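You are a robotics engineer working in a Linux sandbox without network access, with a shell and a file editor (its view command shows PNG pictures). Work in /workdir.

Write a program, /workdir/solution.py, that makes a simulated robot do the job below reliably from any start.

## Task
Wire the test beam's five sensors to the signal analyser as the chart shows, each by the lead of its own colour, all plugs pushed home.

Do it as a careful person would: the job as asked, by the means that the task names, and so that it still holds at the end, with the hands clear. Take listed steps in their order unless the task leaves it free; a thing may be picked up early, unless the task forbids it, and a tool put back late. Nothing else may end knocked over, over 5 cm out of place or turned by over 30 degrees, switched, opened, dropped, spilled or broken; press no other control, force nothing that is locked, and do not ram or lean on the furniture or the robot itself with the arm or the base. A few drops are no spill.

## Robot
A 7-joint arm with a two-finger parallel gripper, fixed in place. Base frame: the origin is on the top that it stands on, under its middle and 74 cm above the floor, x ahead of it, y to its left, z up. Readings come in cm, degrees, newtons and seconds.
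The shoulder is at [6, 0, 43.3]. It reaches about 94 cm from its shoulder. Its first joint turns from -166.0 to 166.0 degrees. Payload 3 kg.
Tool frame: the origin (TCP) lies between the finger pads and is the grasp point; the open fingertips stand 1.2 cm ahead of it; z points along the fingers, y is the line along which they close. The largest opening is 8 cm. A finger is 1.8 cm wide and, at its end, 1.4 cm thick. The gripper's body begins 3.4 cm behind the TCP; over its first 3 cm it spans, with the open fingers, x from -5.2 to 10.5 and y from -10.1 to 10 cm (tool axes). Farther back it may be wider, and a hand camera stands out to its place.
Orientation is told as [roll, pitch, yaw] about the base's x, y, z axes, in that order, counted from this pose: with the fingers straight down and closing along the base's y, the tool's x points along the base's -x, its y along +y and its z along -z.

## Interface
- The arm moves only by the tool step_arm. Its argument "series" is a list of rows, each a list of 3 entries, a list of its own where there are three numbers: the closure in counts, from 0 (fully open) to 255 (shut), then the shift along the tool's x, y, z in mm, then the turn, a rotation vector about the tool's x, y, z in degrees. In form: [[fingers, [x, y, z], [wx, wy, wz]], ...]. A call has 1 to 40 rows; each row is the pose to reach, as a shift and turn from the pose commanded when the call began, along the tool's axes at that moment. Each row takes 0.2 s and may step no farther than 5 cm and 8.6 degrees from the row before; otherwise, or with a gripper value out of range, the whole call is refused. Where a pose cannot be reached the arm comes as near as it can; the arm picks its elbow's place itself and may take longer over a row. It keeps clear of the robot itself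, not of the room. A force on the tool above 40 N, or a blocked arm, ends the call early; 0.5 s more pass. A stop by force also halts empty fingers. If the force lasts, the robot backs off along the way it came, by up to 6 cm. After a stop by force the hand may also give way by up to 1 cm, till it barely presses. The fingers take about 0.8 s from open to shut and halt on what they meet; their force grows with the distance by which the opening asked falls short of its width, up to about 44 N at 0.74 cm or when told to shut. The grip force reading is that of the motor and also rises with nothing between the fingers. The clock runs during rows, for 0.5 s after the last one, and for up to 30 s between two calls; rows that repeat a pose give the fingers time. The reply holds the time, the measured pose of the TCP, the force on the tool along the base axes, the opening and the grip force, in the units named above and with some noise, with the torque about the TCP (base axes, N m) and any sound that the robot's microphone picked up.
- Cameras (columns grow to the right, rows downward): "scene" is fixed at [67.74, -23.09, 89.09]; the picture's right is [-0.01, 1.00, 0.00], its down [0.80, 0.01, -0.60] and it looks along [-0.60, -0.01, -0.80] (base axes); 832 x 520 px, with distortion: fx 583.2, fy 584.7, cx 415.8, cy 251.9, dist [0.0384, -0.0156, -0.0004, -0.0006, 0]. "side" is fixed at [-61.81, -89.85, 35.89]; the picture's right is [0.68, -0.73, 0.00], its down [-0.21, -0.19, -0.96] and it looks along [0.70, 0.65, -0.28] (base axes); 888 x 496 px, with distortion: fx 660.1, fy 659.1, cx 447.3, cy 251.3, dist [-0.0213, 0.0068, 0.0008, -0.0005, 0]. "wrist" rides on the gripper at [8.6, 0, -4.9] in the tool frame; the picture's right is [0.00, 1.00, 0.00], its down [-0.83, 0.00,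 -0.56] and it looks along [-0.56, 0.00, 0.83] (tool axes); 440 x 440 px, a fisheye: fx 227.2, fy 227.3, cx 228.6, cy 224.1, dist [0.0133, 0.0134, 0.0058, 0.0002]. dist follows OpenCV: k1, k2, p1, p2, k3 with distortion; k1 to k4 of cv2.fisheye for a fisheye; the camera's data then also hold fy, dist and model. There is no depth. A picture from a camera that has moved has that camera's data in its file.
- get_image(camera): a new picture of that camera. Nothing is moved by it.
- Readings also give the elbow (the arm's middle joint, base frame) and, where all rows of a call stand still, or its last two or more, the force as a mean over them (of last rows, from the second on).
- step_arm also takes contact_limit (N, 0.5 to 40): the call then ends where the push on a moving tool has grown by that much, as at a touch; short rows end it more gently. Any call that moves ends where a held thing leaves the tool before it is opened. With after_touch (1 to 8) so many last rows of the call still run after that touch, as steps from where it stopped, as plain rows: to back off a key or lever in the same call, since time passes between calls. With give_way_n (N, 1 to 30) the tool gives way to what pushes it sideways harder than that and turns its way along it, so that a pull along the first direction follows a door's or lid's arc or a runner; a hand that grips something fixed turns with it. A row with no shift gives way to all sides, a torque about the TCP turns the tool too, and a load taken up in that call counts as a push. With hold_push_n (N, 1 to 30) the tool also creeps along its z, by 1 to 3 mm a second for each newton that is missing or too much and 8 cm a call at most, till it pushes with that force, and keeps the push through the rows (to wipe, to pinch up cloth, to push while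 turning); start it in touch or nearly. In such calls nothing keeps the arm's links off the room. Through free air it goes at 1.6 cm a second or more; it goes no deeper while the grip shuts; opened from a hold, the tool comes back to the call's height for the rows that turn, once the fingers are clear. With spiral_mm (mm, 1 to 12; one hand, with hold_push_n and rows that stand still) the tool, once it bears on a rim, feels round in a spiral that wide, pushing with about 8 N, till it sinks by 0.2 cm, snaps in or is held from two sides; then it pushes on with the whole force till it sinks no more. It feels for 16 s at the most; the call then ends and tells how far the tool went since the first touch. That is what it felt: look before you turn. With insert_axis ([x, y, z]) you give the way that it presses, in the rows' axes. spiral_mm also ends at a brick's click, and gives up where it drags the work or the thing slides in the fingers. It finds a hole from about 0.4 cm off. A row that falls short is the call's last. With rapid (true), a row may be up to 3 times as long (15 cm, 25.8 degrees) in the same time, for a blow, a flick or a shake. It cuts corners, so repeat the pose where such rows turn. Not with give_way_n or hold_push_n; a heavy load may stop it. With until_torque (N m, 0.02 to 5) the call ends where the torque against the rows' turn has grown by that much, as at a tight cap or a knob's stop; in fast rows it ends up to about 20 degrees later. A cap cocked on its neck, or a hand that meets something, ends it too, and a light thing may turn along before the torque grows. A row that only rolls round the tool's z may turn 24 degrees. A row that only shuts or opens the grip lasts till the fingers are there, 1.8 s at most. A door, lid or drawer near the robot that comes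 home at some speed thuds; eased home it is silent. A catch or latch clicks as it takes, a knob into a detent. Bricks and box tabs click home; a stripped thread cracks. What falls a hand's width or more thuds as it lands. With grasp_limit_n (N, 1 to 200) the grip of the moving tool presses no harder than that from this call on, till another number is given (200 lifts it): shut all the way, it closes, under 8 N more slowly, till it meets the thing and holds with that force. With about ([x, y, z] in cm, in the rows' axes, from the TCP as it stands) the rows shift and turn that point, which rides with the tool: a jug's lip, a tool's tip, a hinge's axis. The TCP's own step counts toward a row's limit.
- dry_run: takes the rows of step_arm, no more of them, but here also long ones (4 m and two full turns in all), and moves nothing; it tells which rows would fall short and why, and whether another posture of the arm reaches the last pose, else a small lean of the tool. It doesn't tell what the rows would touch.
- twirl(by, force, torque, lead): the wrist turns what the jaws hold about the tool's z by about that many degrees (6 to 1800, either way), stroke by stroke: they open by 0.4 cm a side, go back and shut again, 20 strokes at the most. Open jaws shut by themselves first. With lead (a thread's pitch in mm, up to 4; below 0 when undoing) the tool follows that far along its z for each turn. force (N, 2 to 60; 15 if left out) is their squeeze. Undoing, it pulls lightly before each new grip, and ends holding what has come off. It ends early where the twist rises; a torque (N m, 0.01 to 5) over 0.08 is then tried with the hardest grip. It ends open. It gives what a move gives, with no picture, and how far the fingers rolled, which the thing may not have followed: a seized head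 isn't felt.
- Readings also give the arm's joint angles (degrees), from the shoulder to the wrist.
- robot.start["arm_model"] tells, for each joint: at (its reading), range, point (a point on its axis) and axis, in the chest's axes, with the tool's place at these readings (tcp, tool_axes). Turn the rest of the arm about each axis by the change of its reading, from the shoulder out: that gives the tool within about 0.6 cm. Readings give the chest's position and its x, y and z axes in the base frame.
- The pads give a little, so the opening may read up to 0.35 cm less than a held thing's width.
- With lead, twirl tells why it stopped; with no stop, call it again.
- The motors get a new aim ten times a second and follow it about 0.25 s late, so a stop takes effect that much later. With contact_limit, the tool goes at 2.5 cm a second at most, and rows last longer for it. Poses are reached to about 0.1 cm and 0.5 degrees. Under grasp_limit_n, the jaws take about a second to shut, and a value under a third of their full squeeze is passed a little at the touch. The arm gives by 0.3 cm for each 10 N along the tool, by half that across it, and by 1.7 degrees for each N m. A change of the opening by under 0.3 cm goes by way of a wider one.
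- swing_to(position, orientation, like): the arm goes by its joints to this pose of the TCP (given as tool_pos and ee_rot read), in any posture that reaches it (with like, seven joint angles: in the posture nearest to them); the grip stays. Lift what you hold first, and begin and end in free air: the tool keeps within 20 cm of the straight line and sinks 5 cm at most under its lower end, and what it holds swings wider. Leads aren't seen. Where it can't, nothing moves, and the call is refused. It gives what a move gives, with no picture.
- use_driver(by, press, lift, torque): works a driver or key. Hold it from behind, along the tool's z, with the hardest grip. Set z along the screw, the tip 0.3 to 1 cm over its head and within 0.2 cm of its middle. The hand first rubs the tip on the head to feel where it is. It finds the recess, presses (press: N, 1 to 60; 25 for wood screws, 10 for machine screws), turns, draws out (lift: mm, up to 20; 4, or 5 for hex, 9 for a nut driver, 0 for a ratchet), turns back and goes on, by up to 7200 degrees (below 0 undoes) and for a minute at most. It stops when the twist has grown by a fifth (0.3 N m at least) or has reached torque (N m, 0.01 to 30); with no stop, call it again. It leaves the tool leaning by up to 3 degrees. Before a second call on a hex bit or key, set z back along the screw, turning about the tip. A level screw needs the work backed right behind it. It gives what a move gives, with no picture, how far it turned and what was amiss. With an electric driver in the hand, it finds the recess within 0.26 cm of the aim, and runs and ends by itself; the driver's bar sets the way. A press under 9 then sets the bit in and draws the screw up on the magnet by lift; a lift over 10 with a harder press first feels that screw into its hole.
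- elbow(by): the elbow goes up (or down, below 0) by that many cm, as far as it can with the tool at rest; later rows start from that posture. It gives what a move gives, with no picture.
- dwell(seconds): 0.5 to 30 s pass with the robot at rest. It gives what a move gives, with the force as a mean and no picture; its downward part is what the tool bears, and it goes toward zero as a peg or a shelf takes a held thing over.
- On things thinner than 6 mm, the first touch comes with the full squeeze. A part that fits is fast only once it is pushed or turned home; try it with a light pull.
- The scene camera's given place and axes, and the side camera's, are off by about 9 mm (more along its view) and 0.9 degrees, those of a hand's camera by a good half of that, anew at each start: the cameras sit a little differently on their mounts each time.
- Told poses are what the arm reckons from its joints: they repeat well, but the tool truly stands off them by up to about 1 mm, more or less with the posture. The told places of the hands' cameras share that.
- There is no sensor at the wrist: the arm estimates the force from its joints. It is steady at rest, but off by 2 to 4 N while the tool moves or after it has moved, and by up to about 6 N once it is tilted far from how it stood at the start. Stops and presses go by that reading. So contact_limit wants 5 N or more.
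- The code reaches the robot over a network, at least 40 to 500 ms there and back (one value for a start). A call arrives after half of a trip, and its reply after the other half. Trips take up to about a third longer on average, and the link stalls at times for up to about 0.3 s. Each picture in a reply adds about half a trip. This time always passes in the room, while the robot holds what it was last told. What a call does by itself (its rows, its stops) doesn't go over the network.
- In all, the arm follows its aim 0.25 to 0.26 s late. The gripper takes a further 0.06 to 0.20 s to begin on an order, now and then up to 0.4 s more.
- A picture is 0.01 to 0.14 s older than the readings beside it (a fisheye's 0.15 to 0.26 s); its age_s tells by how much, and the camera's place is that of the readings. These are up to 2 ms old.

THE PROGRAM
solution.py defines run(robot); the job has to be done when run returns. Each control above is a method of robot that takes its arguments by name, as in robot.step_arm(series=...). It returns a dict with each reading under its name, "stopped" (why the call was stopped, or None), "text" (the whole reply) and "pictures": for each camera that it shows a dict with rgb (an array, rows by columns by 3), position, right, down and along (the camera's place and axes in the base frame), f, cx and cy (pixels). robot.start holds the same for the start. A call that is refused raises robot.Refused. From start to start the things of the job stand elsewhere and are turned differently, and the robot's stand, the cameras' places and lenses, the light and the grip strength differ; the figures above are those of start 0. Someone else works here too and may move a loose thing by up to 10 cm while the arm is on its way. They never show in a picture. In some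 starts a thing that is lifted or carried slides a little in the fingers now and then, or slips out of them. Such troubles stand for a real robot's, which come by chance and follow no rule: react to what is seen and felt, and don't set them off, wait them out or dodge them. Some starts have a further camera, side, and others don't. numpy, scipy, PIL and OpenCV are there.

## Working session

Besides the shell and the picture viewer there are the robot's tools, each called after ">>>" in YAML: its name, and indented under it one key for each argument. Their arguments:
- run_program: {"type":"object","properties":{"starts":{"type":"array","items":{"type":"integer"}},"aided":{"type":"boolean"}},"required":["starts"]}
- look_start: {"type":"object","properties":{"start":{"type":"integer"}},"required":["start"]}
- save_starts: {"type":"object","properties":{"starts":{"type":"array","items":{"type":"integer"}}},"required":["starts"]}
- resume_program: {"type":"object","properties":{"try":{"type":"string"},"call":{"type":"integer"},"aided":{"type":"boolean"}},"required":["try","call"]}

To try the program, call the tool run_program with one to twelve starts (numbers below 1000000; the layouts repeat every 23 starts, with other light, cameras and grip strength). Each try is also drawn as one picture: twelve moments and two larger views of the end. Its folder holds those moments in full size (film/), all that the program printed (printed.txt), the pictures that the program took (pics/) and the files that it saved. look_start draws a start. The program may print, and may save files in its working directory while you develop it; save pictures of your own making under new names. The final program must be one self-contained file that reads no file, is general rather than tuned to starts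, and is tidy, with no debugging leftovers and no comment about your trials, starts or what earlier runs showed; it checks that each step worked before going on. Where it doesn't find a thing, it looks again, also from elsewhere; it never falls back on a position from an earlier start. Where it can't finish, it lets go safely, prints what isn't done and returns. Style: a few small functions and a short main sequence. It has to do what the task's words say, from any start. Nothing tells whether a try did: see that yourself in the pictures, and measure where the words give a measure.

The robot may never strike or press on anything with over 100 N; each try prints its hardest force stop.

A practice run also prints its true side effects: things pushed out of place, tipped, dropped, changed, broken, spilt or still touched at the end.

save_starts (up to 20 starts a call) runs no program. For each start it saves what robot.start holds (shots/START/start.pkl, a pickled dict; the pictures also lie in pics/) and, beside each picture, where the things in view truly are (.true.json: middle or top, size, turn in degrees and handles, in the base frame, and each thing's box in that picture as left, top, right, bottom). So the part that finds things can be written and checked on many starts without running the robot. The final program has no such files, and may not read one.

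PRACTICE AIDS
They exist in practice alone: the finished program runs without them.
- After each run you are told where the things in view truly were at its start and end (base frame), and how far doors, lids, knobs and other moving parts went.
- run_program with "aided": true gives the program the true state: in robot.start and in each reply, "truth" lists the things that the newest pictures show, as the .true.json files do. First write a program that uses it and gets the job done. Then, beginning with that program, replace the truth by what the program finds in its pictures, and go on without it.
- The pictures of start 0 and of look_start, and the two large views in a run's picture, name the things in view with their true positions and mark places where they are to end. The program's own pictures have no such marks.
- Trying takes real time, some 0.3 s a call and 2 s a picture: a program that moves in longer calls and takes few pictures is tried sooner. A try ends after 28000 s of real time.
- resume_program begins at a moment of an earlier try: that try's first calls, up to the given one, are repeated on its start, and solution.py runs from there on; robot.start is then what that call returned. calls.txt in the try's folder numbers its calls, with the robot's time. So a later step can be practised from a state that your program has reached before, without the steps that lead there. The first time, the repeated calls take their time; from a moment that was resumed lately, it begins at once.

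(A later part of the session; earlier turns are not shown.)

View /workdir/v/a.png

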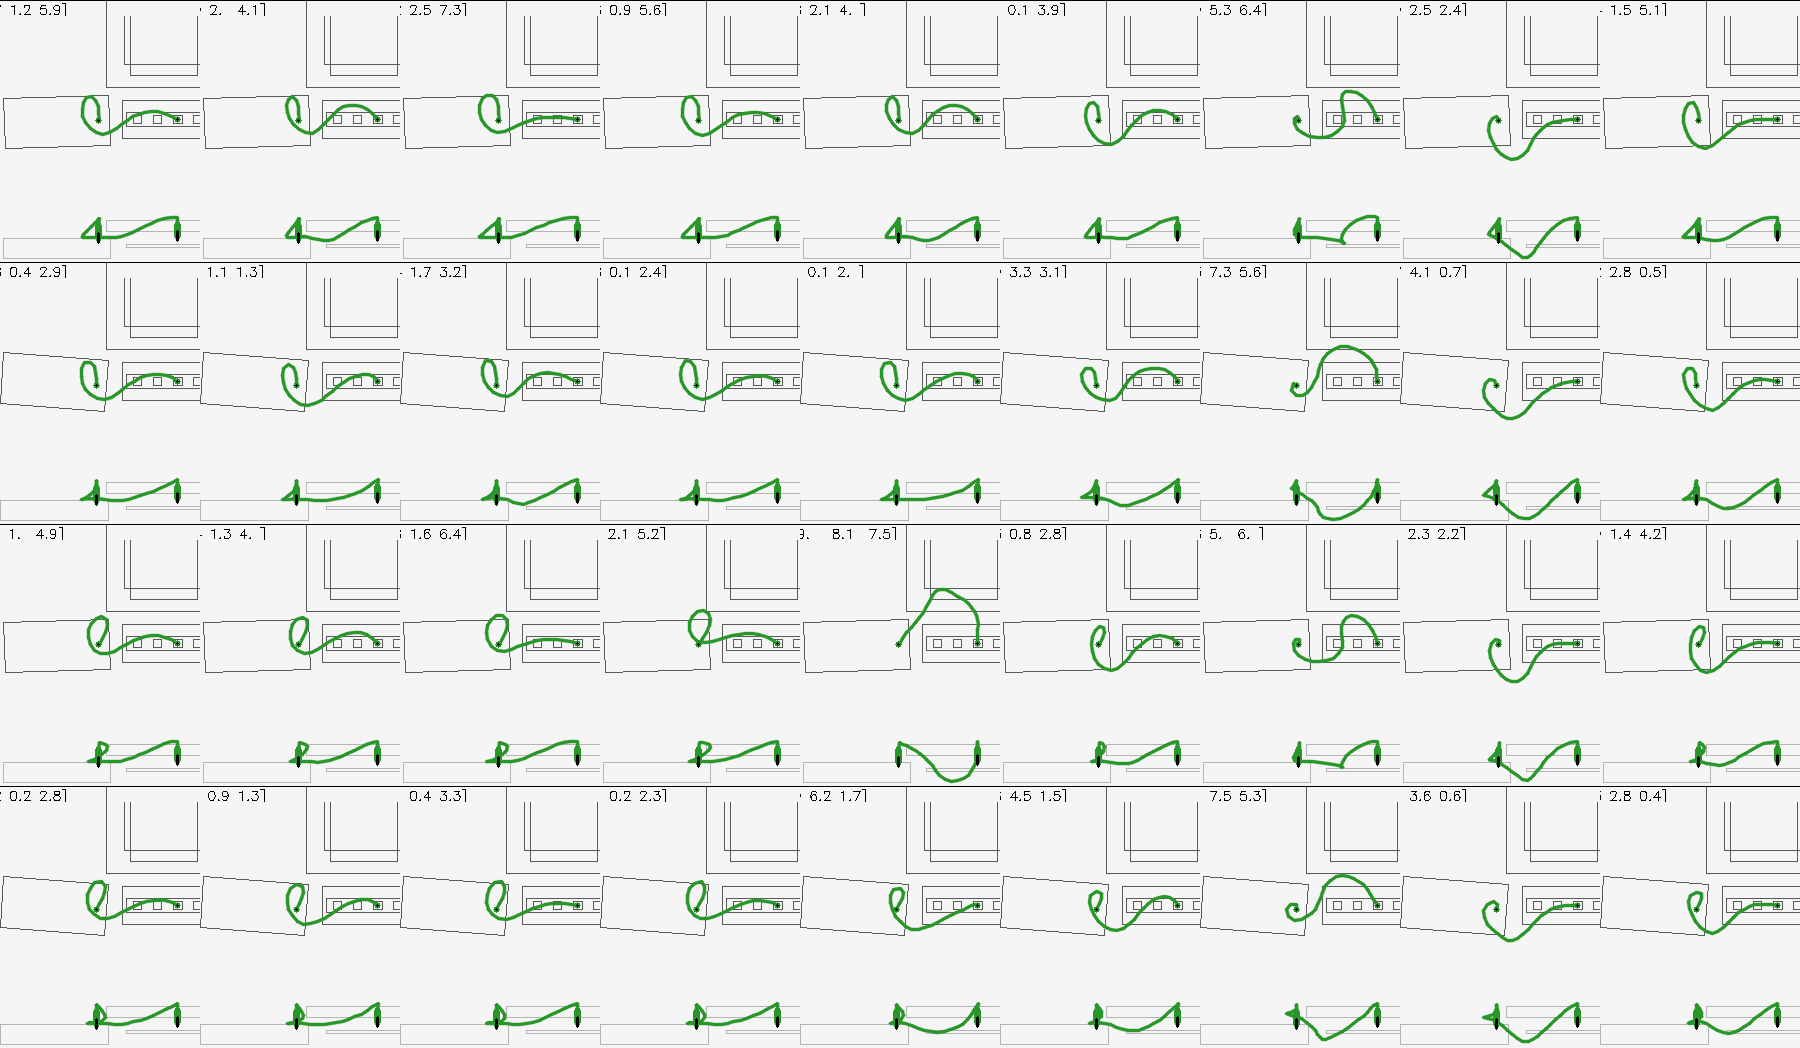

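```bash
cd /workdir && ls && wc -l src/*.py && cat src/a_geo.py src/e_arm.py src/f_room.py
```

```text
arm0.py
base.py
d1.py
d10.py
d11.py
d12.py
d13.py
d14.py
d15.py
d2.py
d3.py
d4.py
d5.py
d6.py
d7.py
d8.py
d9.py
dev.py
e1.py
ed.py
exp
exp.sh
hand.py
land.py
m1.py
m2.py
m3.py
mk.sh
mont.py
mv.py
pics
rod
runs
shots
sm.sh
solution.py
src
src_old
start0
t1.py
t2.py
t3.py
v
v1.py
v2.py
v3.py
v4.py
v5.py
v6.py
  131 src/a_geo.py
   86 src/b_sock.py
   78 src/c_plug.py
   85 src/d_chart.py
   80 src/e_arm.py
   49 src/f_room.py
  102 src/g_bench.py
  325 src/h_job.py
   38 src/z_dev.py
  974 total
"""Wires the test beam's five sensors to the signal analyser as the chart shows.

Lengths are in cm and in the base frame unless a comment says otherwise; angles are in degrees.
"""
from itertools import combinations, product

import cv2
import numpy as np
from scipy.ndimage import maximum_filter
from scipy.optimize import least_squares, linear_sum_assignment
from scipy.spatial.transform import Rotation

UP = np.array([0., 0., 1.])
FINGERS_DOWN = np.diag([-1., 1., -1.])


class Trouble(Exception):
    """A step did not work."""


# ---------------------------------------------------------------- geometry

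def unit(v):
    v = np.asarray(v, float)
    return v / np.linalg.norm(v, axis=-1, keepdims=True)


def turn(vector):
    """The rotation matrix of a rotation vector."""
    return cv2.Rodrigues(np.radians(np.asarray(vector, float)))[0]


def turn_between(a, b):
    """The rotation vector, in the axes a, that leads to the axes b."""
    return Rotation.from_matrix(a.T @ b).as_rotvec(degrees=True)


def heading(azimuth, elevation=0.):
    a, e = np.radians([azimuth, elevation])
    return np.array([np.cos(a) * np.cos(e), np.sin(a) * np.cos(e), np.sin(e)])


def azimuth_of(v):
    return np.degrees(np.arctan2(v[1], v[0]))


def wrap(angle, middle=0.):
    return (angle - middle + 180) % 360 - 180 + middle


def hand_pose(place, azimuth, tilt, roll=0.):
    """The hand's camera side faces the azimuth and is raised by the tilt; it rolls about that heading."""
    return np.r_[place, azimuth, tilt, roll].astype(float)


def hand_axes(pose):
    azimuth, tilt, roll = pose[3:]
    x, z = heading(azimuth, tilt), heading(azimuth, tilt - 90)
    return turn(heading(azimuth) * roll) @ np.column_stack([x, np.cross(z, x), z])


def shifted(pose, by):
    return pose + np.r_[by, 0, 0, 0]


def grid(*ranges):
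    return np.stack(np.meshgrid(*ranges, indexing='ij'), -1)


# ---------------------------------------------------------------- pictures

class View:
    """A picture of the hand camera; `mount` is the shared correction of that camera's seat."""

    def __init__(self, picture, mount):
        self.rgb = np.asarray(picture['rgb'], np.float32)
        self.mount = mount
        self.focal = np.array([picture['f'], picture['fy']])
        self.middle = np.array([picture['cx'], picture['cy']])
        self.lens = np.r_[picture['dist'][3::-1], 1.]
        self.told_place = np.array(picture['position'], float)
        self.told_axes = np.column_stack([picture['right'], picture['down'], picture['along']])

    @property
    def place(self):
        return self.told_place + self.told_axes @ self.mount[:3]

    def pixels(self, points):
        local = (points - self.place) @ self.told_axes @ turn(self.mount[3:])
        radius = np.hypot(local[..., 0], local[..., 1]) + 1e-9
        angle = np.arctan2(radius, local[..., 2])
        scale = angle * np.polyval(self.lens, angle ** 2) / radius
        return local[..., :2] * scale[..., None] * self.focal + self.middle

    def sample(self, points, image=None):
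        """The picture's values (or those of an image derived from it) at a grid of points."""
        where = self.pixels(points).astype(np.float32)
        return cv2.remap(self.rgb if image is None else image, where, None, cv2.INTER_LINEAR)


def level_grid(middle, half, step):
    """Points of a level rectangle round `middle`."""
    x, y = (np.arange(-h, h + step / 2, step) for h in np.broadcast_to(half, 2))
    return grid(x, y, [0.])[:, :, 0] + middle


def blur(image, sigma):
    return cv2.GaussianBlur(image, (0, 0), sigma)


def correlate(image, kernel):
    return cv2.filter2D(image, -1, kernel.astype(np.float32), borderType=cv2.BORDER_REPLICATE)


def peaks(score, spacing, least):
    found = np.argwhere((score == maximum_filter(score, spacing)) & (score > least))
    return [tuple(index) for index in found]


def climb(score, start, span, rounds):
    """A narrowing grid search for the best pose; `score` rates an array of poses."""
    best, offsets = np.asarray(start, float), grid(*[np.linspace(-1, 1, 5)] * len(start)).reshape(-1, len(start))
    for level in range(rounds):
        poses = best + offsets * span * .5 ** level
        scores = score(poses)
        best = poses[scores.argmax()]
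    return best, scores.max()


def ramp(value, zero, one):
    return np.clip((value - zero) / (one - zero), 0, 1)


# ---------------------------------------------------------------- the arm

def unwound(pose, last_joint=-70):
    """The pose with its azimuth counted through the range of the last joint."""
    return np.r_[pose[:3], wrap(pose[3], azimuth_of(pose) + 180 - last_joint), pose[4:]]


def winding(pose):
    """The hand's azimuth, counted from the way the arm points."""
    return unwound(pose)[3] - azimuth_of(pose)


class Arm:
    def __init__(self, robot):
        self.robot, self.reply, self.closure = robot, robot.start, 0
        self.mount = np.zeros(6)

    @property
    def place(self):
        return np.array(self.reply['tool_pos'], float)

    @property
    def axes(self):
        return Rotation.from_euler('xyz', self.reply['ee_rot'], degrees=True).as_matrix() @ FINGERS_DOWN

    @property
    def pose(self):
        x, y, z = self.axes.T
        tilt = np.degrees(np.arctan2(x[2], -z[2]))
        return hand_pose(self.place, azimuth_of(y) + 90, tilt, -np.degrees(np.arcsin(y[2])))

    @property
    def width(self):
        return self.reply['width']

    def way(self, poses, step, ease):
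        """Poses a step apart at most on straight ways through the given ones, smoothed over `ease` of them."""
        stages = [unwound(self.pose, self.reply['joint angles'][6])] * ease
        for pose in map(unwound, poses):
            change = pose - stages[-1]
            count = int(np.ceil(max(np.linalg.norm(change[:3]) / step, np.linalg.norm(change[3:]) / 7.5, .1)))
            stages.extend(np.linspace(stages[-1], pose, count + 1)[1:])
        stages += stages[-1:] * (ease + 1)
        return [np.mean(stages[last - ease:last], 0) for last in range(ease + 1, len(stages) + 1)]

    def glide(self, *poses, step=3.5, ease=1, **limits):
        """Goes through the poses, `step` a row; tells whether it got to the last."""
        stages = self.way(poses, step, ease)
        for part in np.array_split(stages, (len(stages) + 39) // 40):
            rows = [[self.closure, (10 * (stage[:3] - self.place) @ self.axes).tolist(),
                     turn_between(self.axes, hand_axes(stage)).tolist()] for stage in part]
            self.reply = self.robot.step_arm(series=rows, **limits)
            if self.reply['stopped'] or np.linalg.norm(self.place - part[-1][:3]) > 1.4:
                return False
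        return np.linalg.norm(self.place - poses[-1][:3]) < .6

    def move(self, *poses, **pace):
        if not self.glide(*poses, **pace):
            log('short', poses[-1], self.pose, self.reply['joint angles'], self.reply['text'][-400:])
            raise Trouble(self.reply['stopped'] or 'a pose is out of reach')

    def stand(self, rows, **limits):
        self.reply = self.robot.step_arm(series=[[self.closure, [0, 0, 0], [0, 0, 0]]] * rows, **limits)

    def aim_fingers(self, width):
        """The fingers go to this opening during the next move."""
        self.closure = int(np.clip(round(255 * (1 - width / 8)), 0, 255))

    def set_fingers(self, width):
        self.aim_fingers(width)
        self.stand(3)

    def raise_elbow(self):
        self.reply = self.robot.elbow(by=30)

    def look(self):
        self.reply = self.robot.dwell(seconds=.5)
        return View(self.robot.get_image(camera='wrist')['pictures']['wrist'], self.mount)


# ---------------------------------------------------------------- room for the hand

def hand_points():
    """Points on the hand's skin, in the tool frame: body, cable box, camera and flange."""
    body = [(x, y, z) for y in np.linspace(-10.2, 10.2, 13) for half, z in ((2, -3.4), (2.3, -6), (2.6, -9))
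            for x in (-half, 0, half)]
    box = list(product((-5.2, -4), (-1.5, 0, 1.5), (-4.2, -6, -7.8)))
    camera = [(x, y, z) for y in (-1.2, 1.2) for x, z in ((9.4, -4.6), (10.6, -6.3), (7.4, -5.9), (8.6, -7.7), (5, -8))]
    flange = [4.5 * heading(angle) + z * UP for angle in range(0, 360, 30) for z in range(-26, -9, 4)]
    fingers = [(x, side * y, z) for x in (-1, 1) for side in (-1, 1) for y, z in ((3.9, -2.5), (3.2, -.6))]
    return np.array(body + box + camera + flange + fingers, float)


HAND = hand_points()


def box(middle, half, yaw=0., lean=0.):
    return np.array(middle, float), np.array(half, float), turn([0, 0, yaw]) @ turn([0, -lean, 0])


def distance(points, boxes):
    """How far each point is from the nearest box; below 0 inside one."""
    gaps = np.array([np.abs((points - middle) @ axes) - half for middle, half, axes in boxes])
    return (np.linalg.norm(np.maximum(gaps, 0), axis=2) + np.minimum(gaps.max(2), 0)).min(0)


OWN_STAND = [box([-1.75, 3.4, 8.5], [16.75, 17.1, 1.5]), box([0, 0, 3.5], [9.5, 9.5, 3.5]), box([2, 0, 25], [11, 9, 15])]


def chart_box(pose):
    behind = heading(pose[2], CHART_LEAN - 90)
    middle = chart_points(pose, np.zeros(1), np.array([CHART_LENGTH / 2])).ravel() + 8 * behind
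    return box(middle, [CHART_LENGTH / 2, CHART_HALF_WIDTH, 8], pose[2], CHART_LEAN)


def row_boxes(row, half_length, half_width, offset=0.):
    """The thing that carries a row of sockets, and the plugs in them."""
    x, y, _, yaw = row.pose
    middle = np.array([x, y, row.top / 2]) + offset * heading(yaw)
    plugs = [box(row.socket(index) + 2 * UP, [.7, .7, 2], yaw) for index in row.filled]
    return [box(middle, [half_length, half_width, row.top / 2], yaw)] + plugs


def hand_clearance(pose, boxes):
    """The hand's least distance from the boxes; less than that where its body would touch the table."""
    points = pose[:3] + HAND @ hand_axes(pose).T
    return min(distance(points, boxes).min(), 10 * (points[:, 2].min() - .3))
```

```bash
cd /workdir && cat src/g_bench.py src/z_dev.py
```

```text
# ---------------------------------------------------------------- what is on the bench

CHART_VIEWS = [hand_pose([28, -26, 30], 195, -15), hand_pose([28, -16, 31], 185, -15), hand_pose([28, -34, 32], 180, -10)]
ROW_VIEWS = [hand_pose([26, -12, 20], 175, 35), hand_pose([26, -24, 22], 175, 30), hand_pose([28, 0, 22], 180, 35)]
TABLE_VIEWS = [hand_pose([14, -41, 22], 180, 20), hand_pose([10, -30, 24], 150, 25), hand_pose([22, -56, 22], 180, 15)]


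class Bench:
    """The chart, the two rows of sockets and the table, as the hand camera shows them."""

    def __init__(self, arm):
        self.arm = arm
        self.analyser, self.beam = Row(6, 4., 5.2, 1.3), Row(5, 4.8, 5.6, .7)
        self.rows = [self.analyser, self.beam]
        self.chart = self.channels = self.sensors = self.table = self.table_tint = self.held = None
        self.sightings = []

    def view_from(self, pose):
        self.arm.move(pose, ease=2)
        return self.arm.look()

    def boxes(self):
        return (OWN_STAND + [chart_box(self.chart)]
                + row_boxes(self.analyser, 12.5, 6) + row_boxes(self.beam, 15, 3, -2.7))

    def note_sockets(self, view, within=1.9):
        for row in self.rows:
            for index in row.free():
                place = row.spot(view, index, within)
                if place is not None and np.linalg.norm(place - view.place) < 32:
                    self.sightings.append((view, row, index, view.pixels(place)))
        return calibrate(self.arm.mount, self.rows, self.sightings)

    def find_rows(self):
        for pose in ROW_VIEWS:
            view = self.view_from(pose)
            for row in self.rows:
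                if row.pose is None:
                    row.find(view, .12)
            if all(row.pose is not None for row in self.rows):
                return self.note_sockets(view)
        raise Trouble('the sockets were not found')

    def read_sensors(self, view):
        tops = [view.sample(level_grid(self.beam.socket(index), .65, 1.3)) for index in range(self.beam.count)]
        tints = np.array([np.median(tint(top), (0, 1)) for top in tops])
        known = np.array(list(TINTS.values())) - TINTS['white']
        _, colours = linear_sum_assignment(np.linalg.norm(tints[:, None] - known, axis=2))
        self.sensors = {list(TINTS)[colour]: index for index, colour in enumerate(colours)}

    def read_chart(self):
        for pose in CHART_VIEWS:
            view = self.view_from(pose)
            self.chart, fit = find_chart(view)
            self.channels = read_chart(view, self.chart) if fit > .5 else None
            if self.channels:
                return self.note_sockets(view)
        raise Trouble('the chart could not be read')

    def survey(self):
        """Finds the sockets, reads the chart and calibrates the camera on the sockets from several sides."""
        self.arm.move(hand_pose([14, -41, 28], 180, 20))
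        self.find_rows()
        analyser, beam = (row.pose[:3] * [1, 1, 0] for row in self.rows)
        view = self.view_from(hand_pose(beam + [4.5, 2, 15], 195, 40))
        self.note_sockets(view)
        self.read_sensors(view)
        self.note_sockets(self.view_from(hand_pose(analyser + [1, -2, 17], 140, 35)))
        self.read_chart()
        self.note_sockets(self.view_from(hand_pose(analyser + [-11, -7, 17], 90, 15)))
        misfit = self.note_sockets(self.view_from(hand_pose(analyser + [-7, -10, 20], 290, -30)))
        log('survey', self.arm.mount, self.analyser.pose, self.beam.pose, self.chart, self.channels, self.sensors, misfit)
        if misfit > 1:
            raise Trouble('the views of the sockets do not agree')

    def ends(self, colour):
        return [(self.analyser, self.channels[colour]), (self.beam, self.sensors[colour])]

    def open_ends(self, colour):
        return [(row, index) for row, index in self.ends(colour) if index not in row.filled]

    def table_views(self):
        """Views of the table from one place after another, as long as more are asked for."""
        self.arm.move(TABLE_VIEWS[0], ease=2)
        self.arm.raise_elbow()
        self.table = self.arm.look()
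        self.table_tint = np.median(tint(self.table.sample(level_grid([3, -45, 0], (12, 22), .5))), (0, 1))
        yield self.table
        yield from map(self.view_from, TABLE_VIEWS[1:])

    def loose_plugs(self, view, colour):
        found = PlugFinder(view, colour, self.table_tint).everywhere([6, -44], (20, 36))
        log('plugs', colour, [np.r_[pose, score] for pose, score in found])
        return [(pose, score) for pose, score in found if score > .66 and view.pixels(np.r_[pose[:2], 0])[1] < 300
                and distance(np.array([[*pose[:2], 1]]), self.boxes())[0] > 1]

    def clutter(self, view, points, but=None):
        """How much of anything but the bare table, and the lead `but`, the view shows at a grid of points."""
        tints = tint(view.sample(points, blur(view.rgb, .7))) - self.table_tint
        return np.max([likeness(tints, colour) for colour in TINTS if colour != but], axis=0)


import pickle, time, traceback
np.set_printoptions(suppress=True, linewidth=250, precision=2, legacy='1.25')
_f = open('log.txt', 'w'); _T = time.time(); _S = {'t': 0, 'pics': [], 'n': 0, 'tag': ''}
def log(*a):
    a = [round(float(x), 2) if isinstance(x, (float, np.floating)) else x for x in a]
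    print(f"[{_S['t']:.0f} c{_S['n']} p{len(_S['pics'])}]", *a, file=_f, flush=True)
    if a[0] == '===': _S['tag'] = f'{a[1]} {a[2]}'
class _Robot:
    def __init__(s, r): s.r = r; s.start = r.start; s.Refused = r.Refused; s.last = r.start; s.calls = open('moves.txt', 'w')
    def __getattr__(s, name):
        def call(**kw):
            _S['n'] += 1
            r = getattr(s.r, name)(**kw)
            _S['t'] = r.get('t', _S['t'])
            if name == 'get_image':
                p = dict(r['pictures'][kw['camera']]); p.update(cam=kw['camera'], truth=r.get('truth'), tag=f"{len(_S['pics'])} {_S['tag']}", width=s.last['width'], tool=(s.last['tool_pos'], s.last['ee_rot']), t=_S['t'])
                _S['pics'].append(p)
            else:
                s.last = r
                extra = [l for l in r['text'].split('\n') if 'heard' in l]
                print(_S['n'], name, {k: v for k, v in kw.items() if k not in ('series', 'like', 'orientation', 'position')} or '', r['t'], r['tool_pos'], r['ee_rot'], r['force'], r['width'], [round(q) for q in r['joint angles']], r['stopped'] or '', extra or '', file=s.calls, flush=True)
                if r['stopped'] and 'contact_limit' not in kw or extra and 'snap' not in extra[0]: log('NOTE', name, r['stopped'], extra)
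            return r
        return call
def snap(bench, tag):
    keep = _S['tag']; _S['tag'] = keep + ' ' + tag
    r = bench.arm.robot.get_image(camera='scene') if tag in SNAPS else None
    _S['tag'] = keep
    if r and r.get('truth'): log(tag, bench.arm.pose, [(t['centre'], t.get('tilt'), t.get('top_z')) for t in r['truth'] if t['name'].startswith(keep.split()[0])])
SNAPS = ('after', 'end', 'above', 'low')
_run = run
def run(robot):
    try: _run(_Robot(robot))
    except Exception: log('CRASH', traceback.format_exc())
    finally:
        pickle.dump(_S['pics'], open('log.pkl', 'wb')); log('real', time.time() - _T)
```

```bash
cd /workdir && cat src/h_job.py
```

```text
# ---------------------------------------------------------------- picking a plug up

TILT = 45
OPENING = 2.1
GRIP_POINT = -.65
SAFE_HEIGHT = 18
# Ways to grip a lying plug, as (yaw, tilt, roll). A slanted grasp is fit for plugging in; the others only move it.
SLANTED = [(yaw, TILT, 0) for yaw in (0, 10, -10, 20, -20)]
UPRIGHT = [(flip + yaw, tilt, roll) for roll, yaw, tilt, flip in
           product((0, 10, -10), (0, 20, -20, 40, -40, 60, -60), (0, 20, -20), (0, 180))]


def opening(yaw):
    return OPENING + 2.6 * abs(np.sin(np.radians(yaw)))


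def grasp_pose(plug, yaw=0, tilt=TILT, roll=0):
    """The hand round the body of a plug (x, y, azimuth) that lies on the table, fingertips on the table."""
    pose = hand_pose(np.r_[plug[:2], 0] + GRIP_POINT * heading(plug[2]), plug[2] + yaw, tilt, roll)
    fingertips = np.array(list(product((-1, 1), (-1, 1), [1]))) * [.9, opening(yaw) / 2 + 1.2, 1.2]
    height = .04 - (fingertips @ hand_axes(pose).T)[:, 2].min()
    sideways = (height - PLUG_RADIUS) * np.tan(np.radians(roll)) * heading(pose[3] - 90)
    return shifted(pose, height * UP + sideways - .21 * tilt / TILT * heading(pose[3]))


def over(grasp):
    return shifted(grasp, 5.5 * UP - 3.5 * grasp[4] / TILT * heading(grasp[3]))


def at_height(pose, height):
    return np.r_[pose[:2], height, pose[3:]]


def grasp_room(grasp, boxes):
    if not 100 < winding(grasp) < 335:
        return -1
    return min(hand_clearance(pose, boxes) for pose in (grasp, shifted(grasp, 2 * UP), over(grasp)))


def finger_room(bench, view, plug, style):
    """The sideways shift of a grasp that keeps the fingertips off other things, and how much is still under them."""
    grasp = grasp_pose(plug, *style)
    ahead, side = heading(grasp[3]), heading(grasp[3] - 90)
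    along, across = grid(np.arange(-.8, 1.25, .1), np.arange(-4.5, 4.51, .05)).transpose(2, 0, 1)
    points = np.r_[grasp[:2], .5] + along[..., None] * ahead + across[..., None] * side
    foreign = np.abs((points[..., :2] - plug[:2]) @ heading(plug[2] + 90)[:2]) > PLUG_RADIUS + .25
    clutter = (bench.clutter(view, points) * foreign).mean(0)
    shifts = np.arange(-.3, .31, .05)
    under = np.array([clutter[abs(abs(across[0] - shift) - opening(style[0]) / 2 - .75) < .8].mean()
                      for shift in shifts])
    best = np.argmin(under + .1 * abs(shifts))
    return shifts[best] * side, under[best]


def grasp_options(bench, colour, styles):
    """(plug, style) for the loose plugs of this colour that the hand can get at, the best first."""
    boxes = bench.boxes()
    for view in bench.table_views():
        options = []
        for plug, score in bench.loose_plugs(view, colour):
            style = next((style for style in styles if grasp_room(grasp_pose(plug, *style), boxes) > .8), None)
            if style:
                cost = 10 * finger_room(bench, view, plug, style)[1] + 30 * max(.76 - score, 0)
                options.append((cost + (abs(style[0]) / 10 if style in SLANTED else 5), plug, style))
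        log('options', options)
        if options:
            return [option[1:] for option in sorted(options, key=lambda option: option[0])]
    return []


def flatten(bench, plug, style):
    """Presses the cable down just behind a plug, since a stiff lead can prop its plug up on the pin."""
    arm, press = bench.arm, shifted(grasp_pose(plug, *style), .45 * UP - 3.5 * heading(plug[2]))
    if hand_clearance(press, bench.boxes()) > .8:
        arm.aim_fingers(0)
        arm.move(at_height(press, SAFE_HEIGHT), shifted(press, 7 * UP + 2 * heading(plug[2])), ease=3)
        arm.glide(shifted(press, 1.2 * UP), step=.5, contact_limit=9)
        arm.glide(press, step=.15, contact_limit=7)
        log('flattened', arm.place - press[:3])
        arm.move(shifted(arm.pose, 4 * UP))


def pick_up(bench, colour, plug, style):
    """Takes a close look at the plug, grips it and lifts it off the table; gives how far it lies from the TCP."""
    arm, watch = bench.arm, over(grasp_pose(plug, *style))
    arm.aim_fingers(opening(style[0]))
    arm.move(at_height(watch, max(min(arm.place[2], SAFE_HEIGHT), watch[2])), watch, ease=3)
    view = arm.look()
    plug, score = PlugFinder(view, colour, bench.table_tint).near(plug, 1.6)
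    shift, under = finger_room(bench, view, plug, style)
    grasp = shifted(grasp_pose(plug, *style), shift)
    log('close', plug, score, shift, under)
    if score < .72 or abs(wrap(grasp[3] - watch[3])) > 35 or grasp_room(grasp, bench.boxes()) < .4:
        raise Trouble(f'the {colour} plug is not where it was')
    arm.move(shifted(grasp, 1.8 * UP), ease=3)
    arm.glide(shifted(grasp, -.2 * UP), step=.12, contact_limit=7)
    height = arm.place[2] - grasp[2]
    if height > .9:
        arm.set_fingers(arm.width + 3)
        raise Trouble(f'the fingers did not get round the {colour} plug')
    arm.glide(shifted(arm.pose, .05 * UP))
    arm.set_fingers(0)
    log('gripped', height, arm.width)
    bench.held = style, max(height, 0)
    arm.move(over(grasp))
    if style not in SLANTED or height > .45 or not 1.15 < arm.width < 1.4:
        raise Trouble(f'the {colour} plug is not held well')
    return PLUG_RADIUS - grasp[2] - height - .05


def free_spot(bench, colour):
    """A clear place (x, y, azimuth) for a plug whose lead runs from there to its channel."""
    socket, boxes = bench.analyser.socket(bench.channels[colour]), bench.boxes()

    def cost(spot):
        points = level_grid(np.r_[spot[:2], .4], 6, .25)
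        weights = np.exp(-((points[..., :2] - spot[:2]) ** 2).sum(2) / 18)
        crowded = np.average(bench.clutter(bench.table, points, colour), weights=weights)
        return (100 * crowded + .5 * max(2 - spot[0], 0) + max(-57 - spot[1], 0) + abs(spot[2] - 220) / 15
                + 10 * (grasp_room(grasp_pose(spot), boxes) < 3))

    return min((np.r_[(socket + reach * heading(azimuth))[:2], azimuth]
                for reach, azimuth in product((26, 28, 30, 32), range(195, 246, 5))), key=cost)


def lay_down(bench, colour):
    """Puts the plug that the hand holds on a clear place."""
    arm, (style, height), spot = bench.arm, bench.held, free_spot(bench, colour)
    grasp = shifted(grasp_pose(spot, *style), height * UP)
    arm.move(at_height(shifted(grasp, -6 * heading(spot[2])), SAFE_HEIGHT), shifted(grasp, 3 * UP), ease=3)
    arm.glide(grasp, step=.2, contact_limit=7)
    arm.set_fingers(arm.width + 1.2)
    arm.move(over(grasp))


# ---------------------------------------------------------------- carrying it

HANGING_HEIGHT = 52
# How a hanging lead is laid down: how far its upper end is past the place for the lower one, its height, the tilt
LANDING = [(-7, 48, -15), (-4, 43, -15), (5, 40, -20), (12, 35, -30)]


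def outward_at(place, tilt=TILT - 90):
    """The hand at a place, turned as far outwards as the last joint allows."""
    return hand_pose(place, min(azimuth_of(place) + 372, 345), tilt)


def lay_out(bench, colour, above):
    """Lifts the lead clear, turns the hand round, and lays the far end on a clear place on the way to a socket."""
    arm, spot = bench.arm, free_spot(bench, colour)
    log('spot', spot)
    start = unwound(arm.pose)
    middle = np.clip(start[:2] - 14 * heading(start[3])[:2], [-4, -60], [10, -33])
    arm.move(hand_pose([*middle, HANGING_HEIGHT], min(start[3], 280), min(start[4], 20)), step=2.5, ease=6)
    ways = [outward_at(np.r_[spot[:2], height] - past * heading(spot[2]), tilt) for past, height, tilt in LANDING]
    ways = [shifted(pose, 3.5 * heading(pose[3])) for pose in ways]
    arm.move(at_height(ways[0], HANGING_HEIGHT - 2), step=2, ease=6)
    snap(bench, 'hang')
    arm.move(*ways[1:], step=1.5, ease=4)
    arm.move(at_height(above, 26), above, step=2, ease=4)


def swing_over(bench, colour, above):
    """Takes the second plug high over the first, so that the slack comes down on the side away from the robot."""
    arm, boxes = bench.arm, bench.boxes()
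    first, = (row.socket(index) for row, index in bench.ends(colour) if index in row.filled)
    midway = (first[1] + above[1]) / 2 - SOUTH
    outside = (hand_pose([x, midway, LOW], 310, TILT - 90) for x in range(40, 0, -1))
    low = next(pose for pose in outside if hand_clearance(pose, boxes) > 2.5)
    log('low', low)
    arm.move(np.r_[.7 * arm.place[:2] + .3 * first[:2], 28, arm.pose[3], 20, 0], outward_at(first + [-6, -9, 38]), ease=3)
    arm.move(hand_pose([40, midway, 38], 310, TILT - 90), low, step=2, ease=4)
    snap(bench, 'low')
    arm.move(above, step=2, ease=4)


def come_back(arm):
    """Brings the hand up and, from the rows of sockets, back over the open table."""
    pose = arm.pose
    if pose[0] > 15 and pose[4] < -30:
        arm.move(at_height(pose, max(pose[2], 26)), outward_at([21, min(pose[1], -24), 27]), outward_at([14, -41, 26]), ease=3)
    elif pose[2] < SAFE_HEIGHT - 2:
        arm.move(at_height(pose, SAFE_HEIGHT))


# ---------------------------------------------------------------- plugging it in

PIN_AHEAD = 2.3 - GRIP_POINT + .21
PIN_DEPTH = .95


def plugging_pose(socket, azimuth, drop):
    """The hand with the tip of the pin on a socket; the plug's axis is `drop` from the TCP."""
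    return hand_pose(socket + PIN_AHEAD * UP - drop * heading(azimuth), azimuth, TILT - 90)


def plugging_azimuth(bench, row, index):
    """The way the hand faces at a socket: square to the row, unless the chart or other plugs are in the way."""
    boxes = bench.boxes()

    def merit(azimuth):
        pose = shifted(plugging_pose(row.socket(index), azimuth, -.85), -PIN_DEPTH * UP)
        return (min(hand_clearance(pose, boxes), 1.5) - abs(azimuth - square) / 100
                - max(wrap(azimuth - azimuth_of(pose)) - 50, 0) / 10)

    square = row.pose[3] + 90
    azimuth = max(square + np.arange(-35, 36, 5), key=merit)
    log('azimuth', azimuth - square, merit(azimuth))
    return azimuth


def push_home(arm, touch):
    """Pushes the pin down from the pose `touch`; feels round for the hole where it lands on the rim."""
    arm.move(shifted(touch, 1.6 * UP), ease=3)
    arm.move(shifted(touch, 1.2 * UP))
    arm.glide(shifted(touch, -(PIN_DEPTH + 1) * UP), step=.15, contact_limit=17)
    log('pushed', arm.place - touch[:3], arm.reply['force'], 'snap' in arm.reply['text'])
    if 'snap' not in arm.reply['text']:
        arm.glide(shifted(arm.pose, .2 * UP))
        arm.stand(2, hold_push_n=16, spiral_mm=5, insert_axis=(-UP @ arm.axes).tolist())
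        log('spiral', arm.place - touch[:3], arm.reply['text'])
    return 'snap' in arm.reply['text']


def beside(seat):
    """The hand drawn back from a plug that stands in its socket."""
    return shifted(seat, 4.5 * UP + 2.8 * heading(seat[3]))


def plug_in(bench, colour, row, index, drop, bring):
    """Brings the held plug over the socket by the way `bring`, pushes it home and lets go."""
    arm, azimuth = bench.arm, plugging_azimuth(bench, row, index)
    bring(bench, colour, shifted(plugging_pose(row.socket(index), azimuth, drop), 8.5 * UP - 1.5 * heading(azimuth)))
    socket = row.spot(arm.look(), index, .6)
    log('socket', row.socket(index), None if socket is None else socket - row.socket(index), arm.width)
    snap(bench, 'above')
    if arm.width < 1:
        raise Trouble(f'the {colour} plug slipped')
    socket = row.socket(index) if socket is None else socket
    for ahead in (0, .6, -.6):
        if push_home(arm, plugging_pose(socket + ahead * heading(azimuth), azimuth, drop)):
            row.filled[index] = colour, arm.pose, drop
            arm.set_fingers(OPENING + .5)
            return arm.move(beside(arm.pose))
        arm.move(shifted(arm.pose, 2 * UP))
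    raise Trouble(f'the {colour} plug did not go into its socket')


def pull_out(bench, row, index):
    """Takes a seated plug as it was held when it went in; gives how far it lies from the TCP."""
    arm, (_, seat, drop) = bench.arm, row.filled[index]
    arm.aim_fingers(OPENING + .5)
    arm.move(outward_at([14, -41, 26]), outward_at([21, min(seat[1], -24), 27]), at_height(beside(seat), 26), beside(seat), ease=3)
    arm.move(shifted(seat, .1 * UP), step=.4, contact_limit=10)
    arm.set_fingers(0)
    bench.held = SLANTED[0], 0
    del row.filled[index]
    arm.move(shifted(arm.pose, 2.5 * UP), step=.25)
    arm.move(at_height(arm.pose, 22))
    return drop


# ---------------------------------------------------------------- the job

PATIENCE = 7


def plug_next_end(bench, colour, failures):
    """Plugs a loose end of the lead in; where none is in reach, begins anew with the end that is seated."""
    options = grasp_options(bench, colour, UPRIGHT if failures % 4 == 2 else SLANTED + UPRIGHT)
    seated = [(row, index) for row, index in bench.ends(colour) if index in row.filled]
    if seated and (not options or failures % 4 == 3):
        drop = pull_out(bench, *seated.pop())
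    elif options:
        plug, style = options[failures % len(options)]
        if seated or failures:
            flatten(bench, plug, style)
        drop = pick_up(bench, colour, plug, style)
    else:
        raise Trouble(f'no {colour} plug is in reach')
    plug_in(bench, colour, *bench.open_ends(colour)[0], drop, swing_over if seated else lay_out)


def free_hand(bench, colour):
    """Lays down whatever the hand still holds, and brings it back over the table."""
    arm = bench.arm
    try:
        come_back(arm)
        if arm.closure == 255 and arm.width > .2:
            lay_down(bench, colour)
            come_back(arm)
    except (Trouble, arm.robot.Refused) as trouble:
        log('TROUBLE in free_hand', trouble)
        arm.set_fingers(OPENING + .5)
        arm.glide(shifted(arm.pose, 10 * UP))


def connect(bench, colour):
    failures = 0
    while bench.open_ends(colour) and failures < PATIENCE:
        try:
            log('===', colour, failures)
            plug_next_end(bench, colour, failures)
        except (Trouble, bench.arm.robot.Refused) as trouble:
            log('TROUBLE', trouble)
            failures += 1
        free_hand(bench, colour)
        snap(bench, 'after')


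def run(robot):
    bench = Bench(Arm(robot))
    bench.survey()
    for colour in ORDER:
        connect(bench, colour)
    for pose in ([14, -41, 28], 180, 20), ([24, -24, 30], 175, 30), ([28, 0, 30], 180, 35), ([24, -24, 30], 175, 30):
        bench.view_from(hand_pose(*pose))
    bench.arm.move(hand_pose([10, -45, 30], 180, 0))
    snap(bench, 'end')


ORDER = ['yellow', 'blue', 'red', 'white', 'green']
LOW, SOUTH = 22, 3
```

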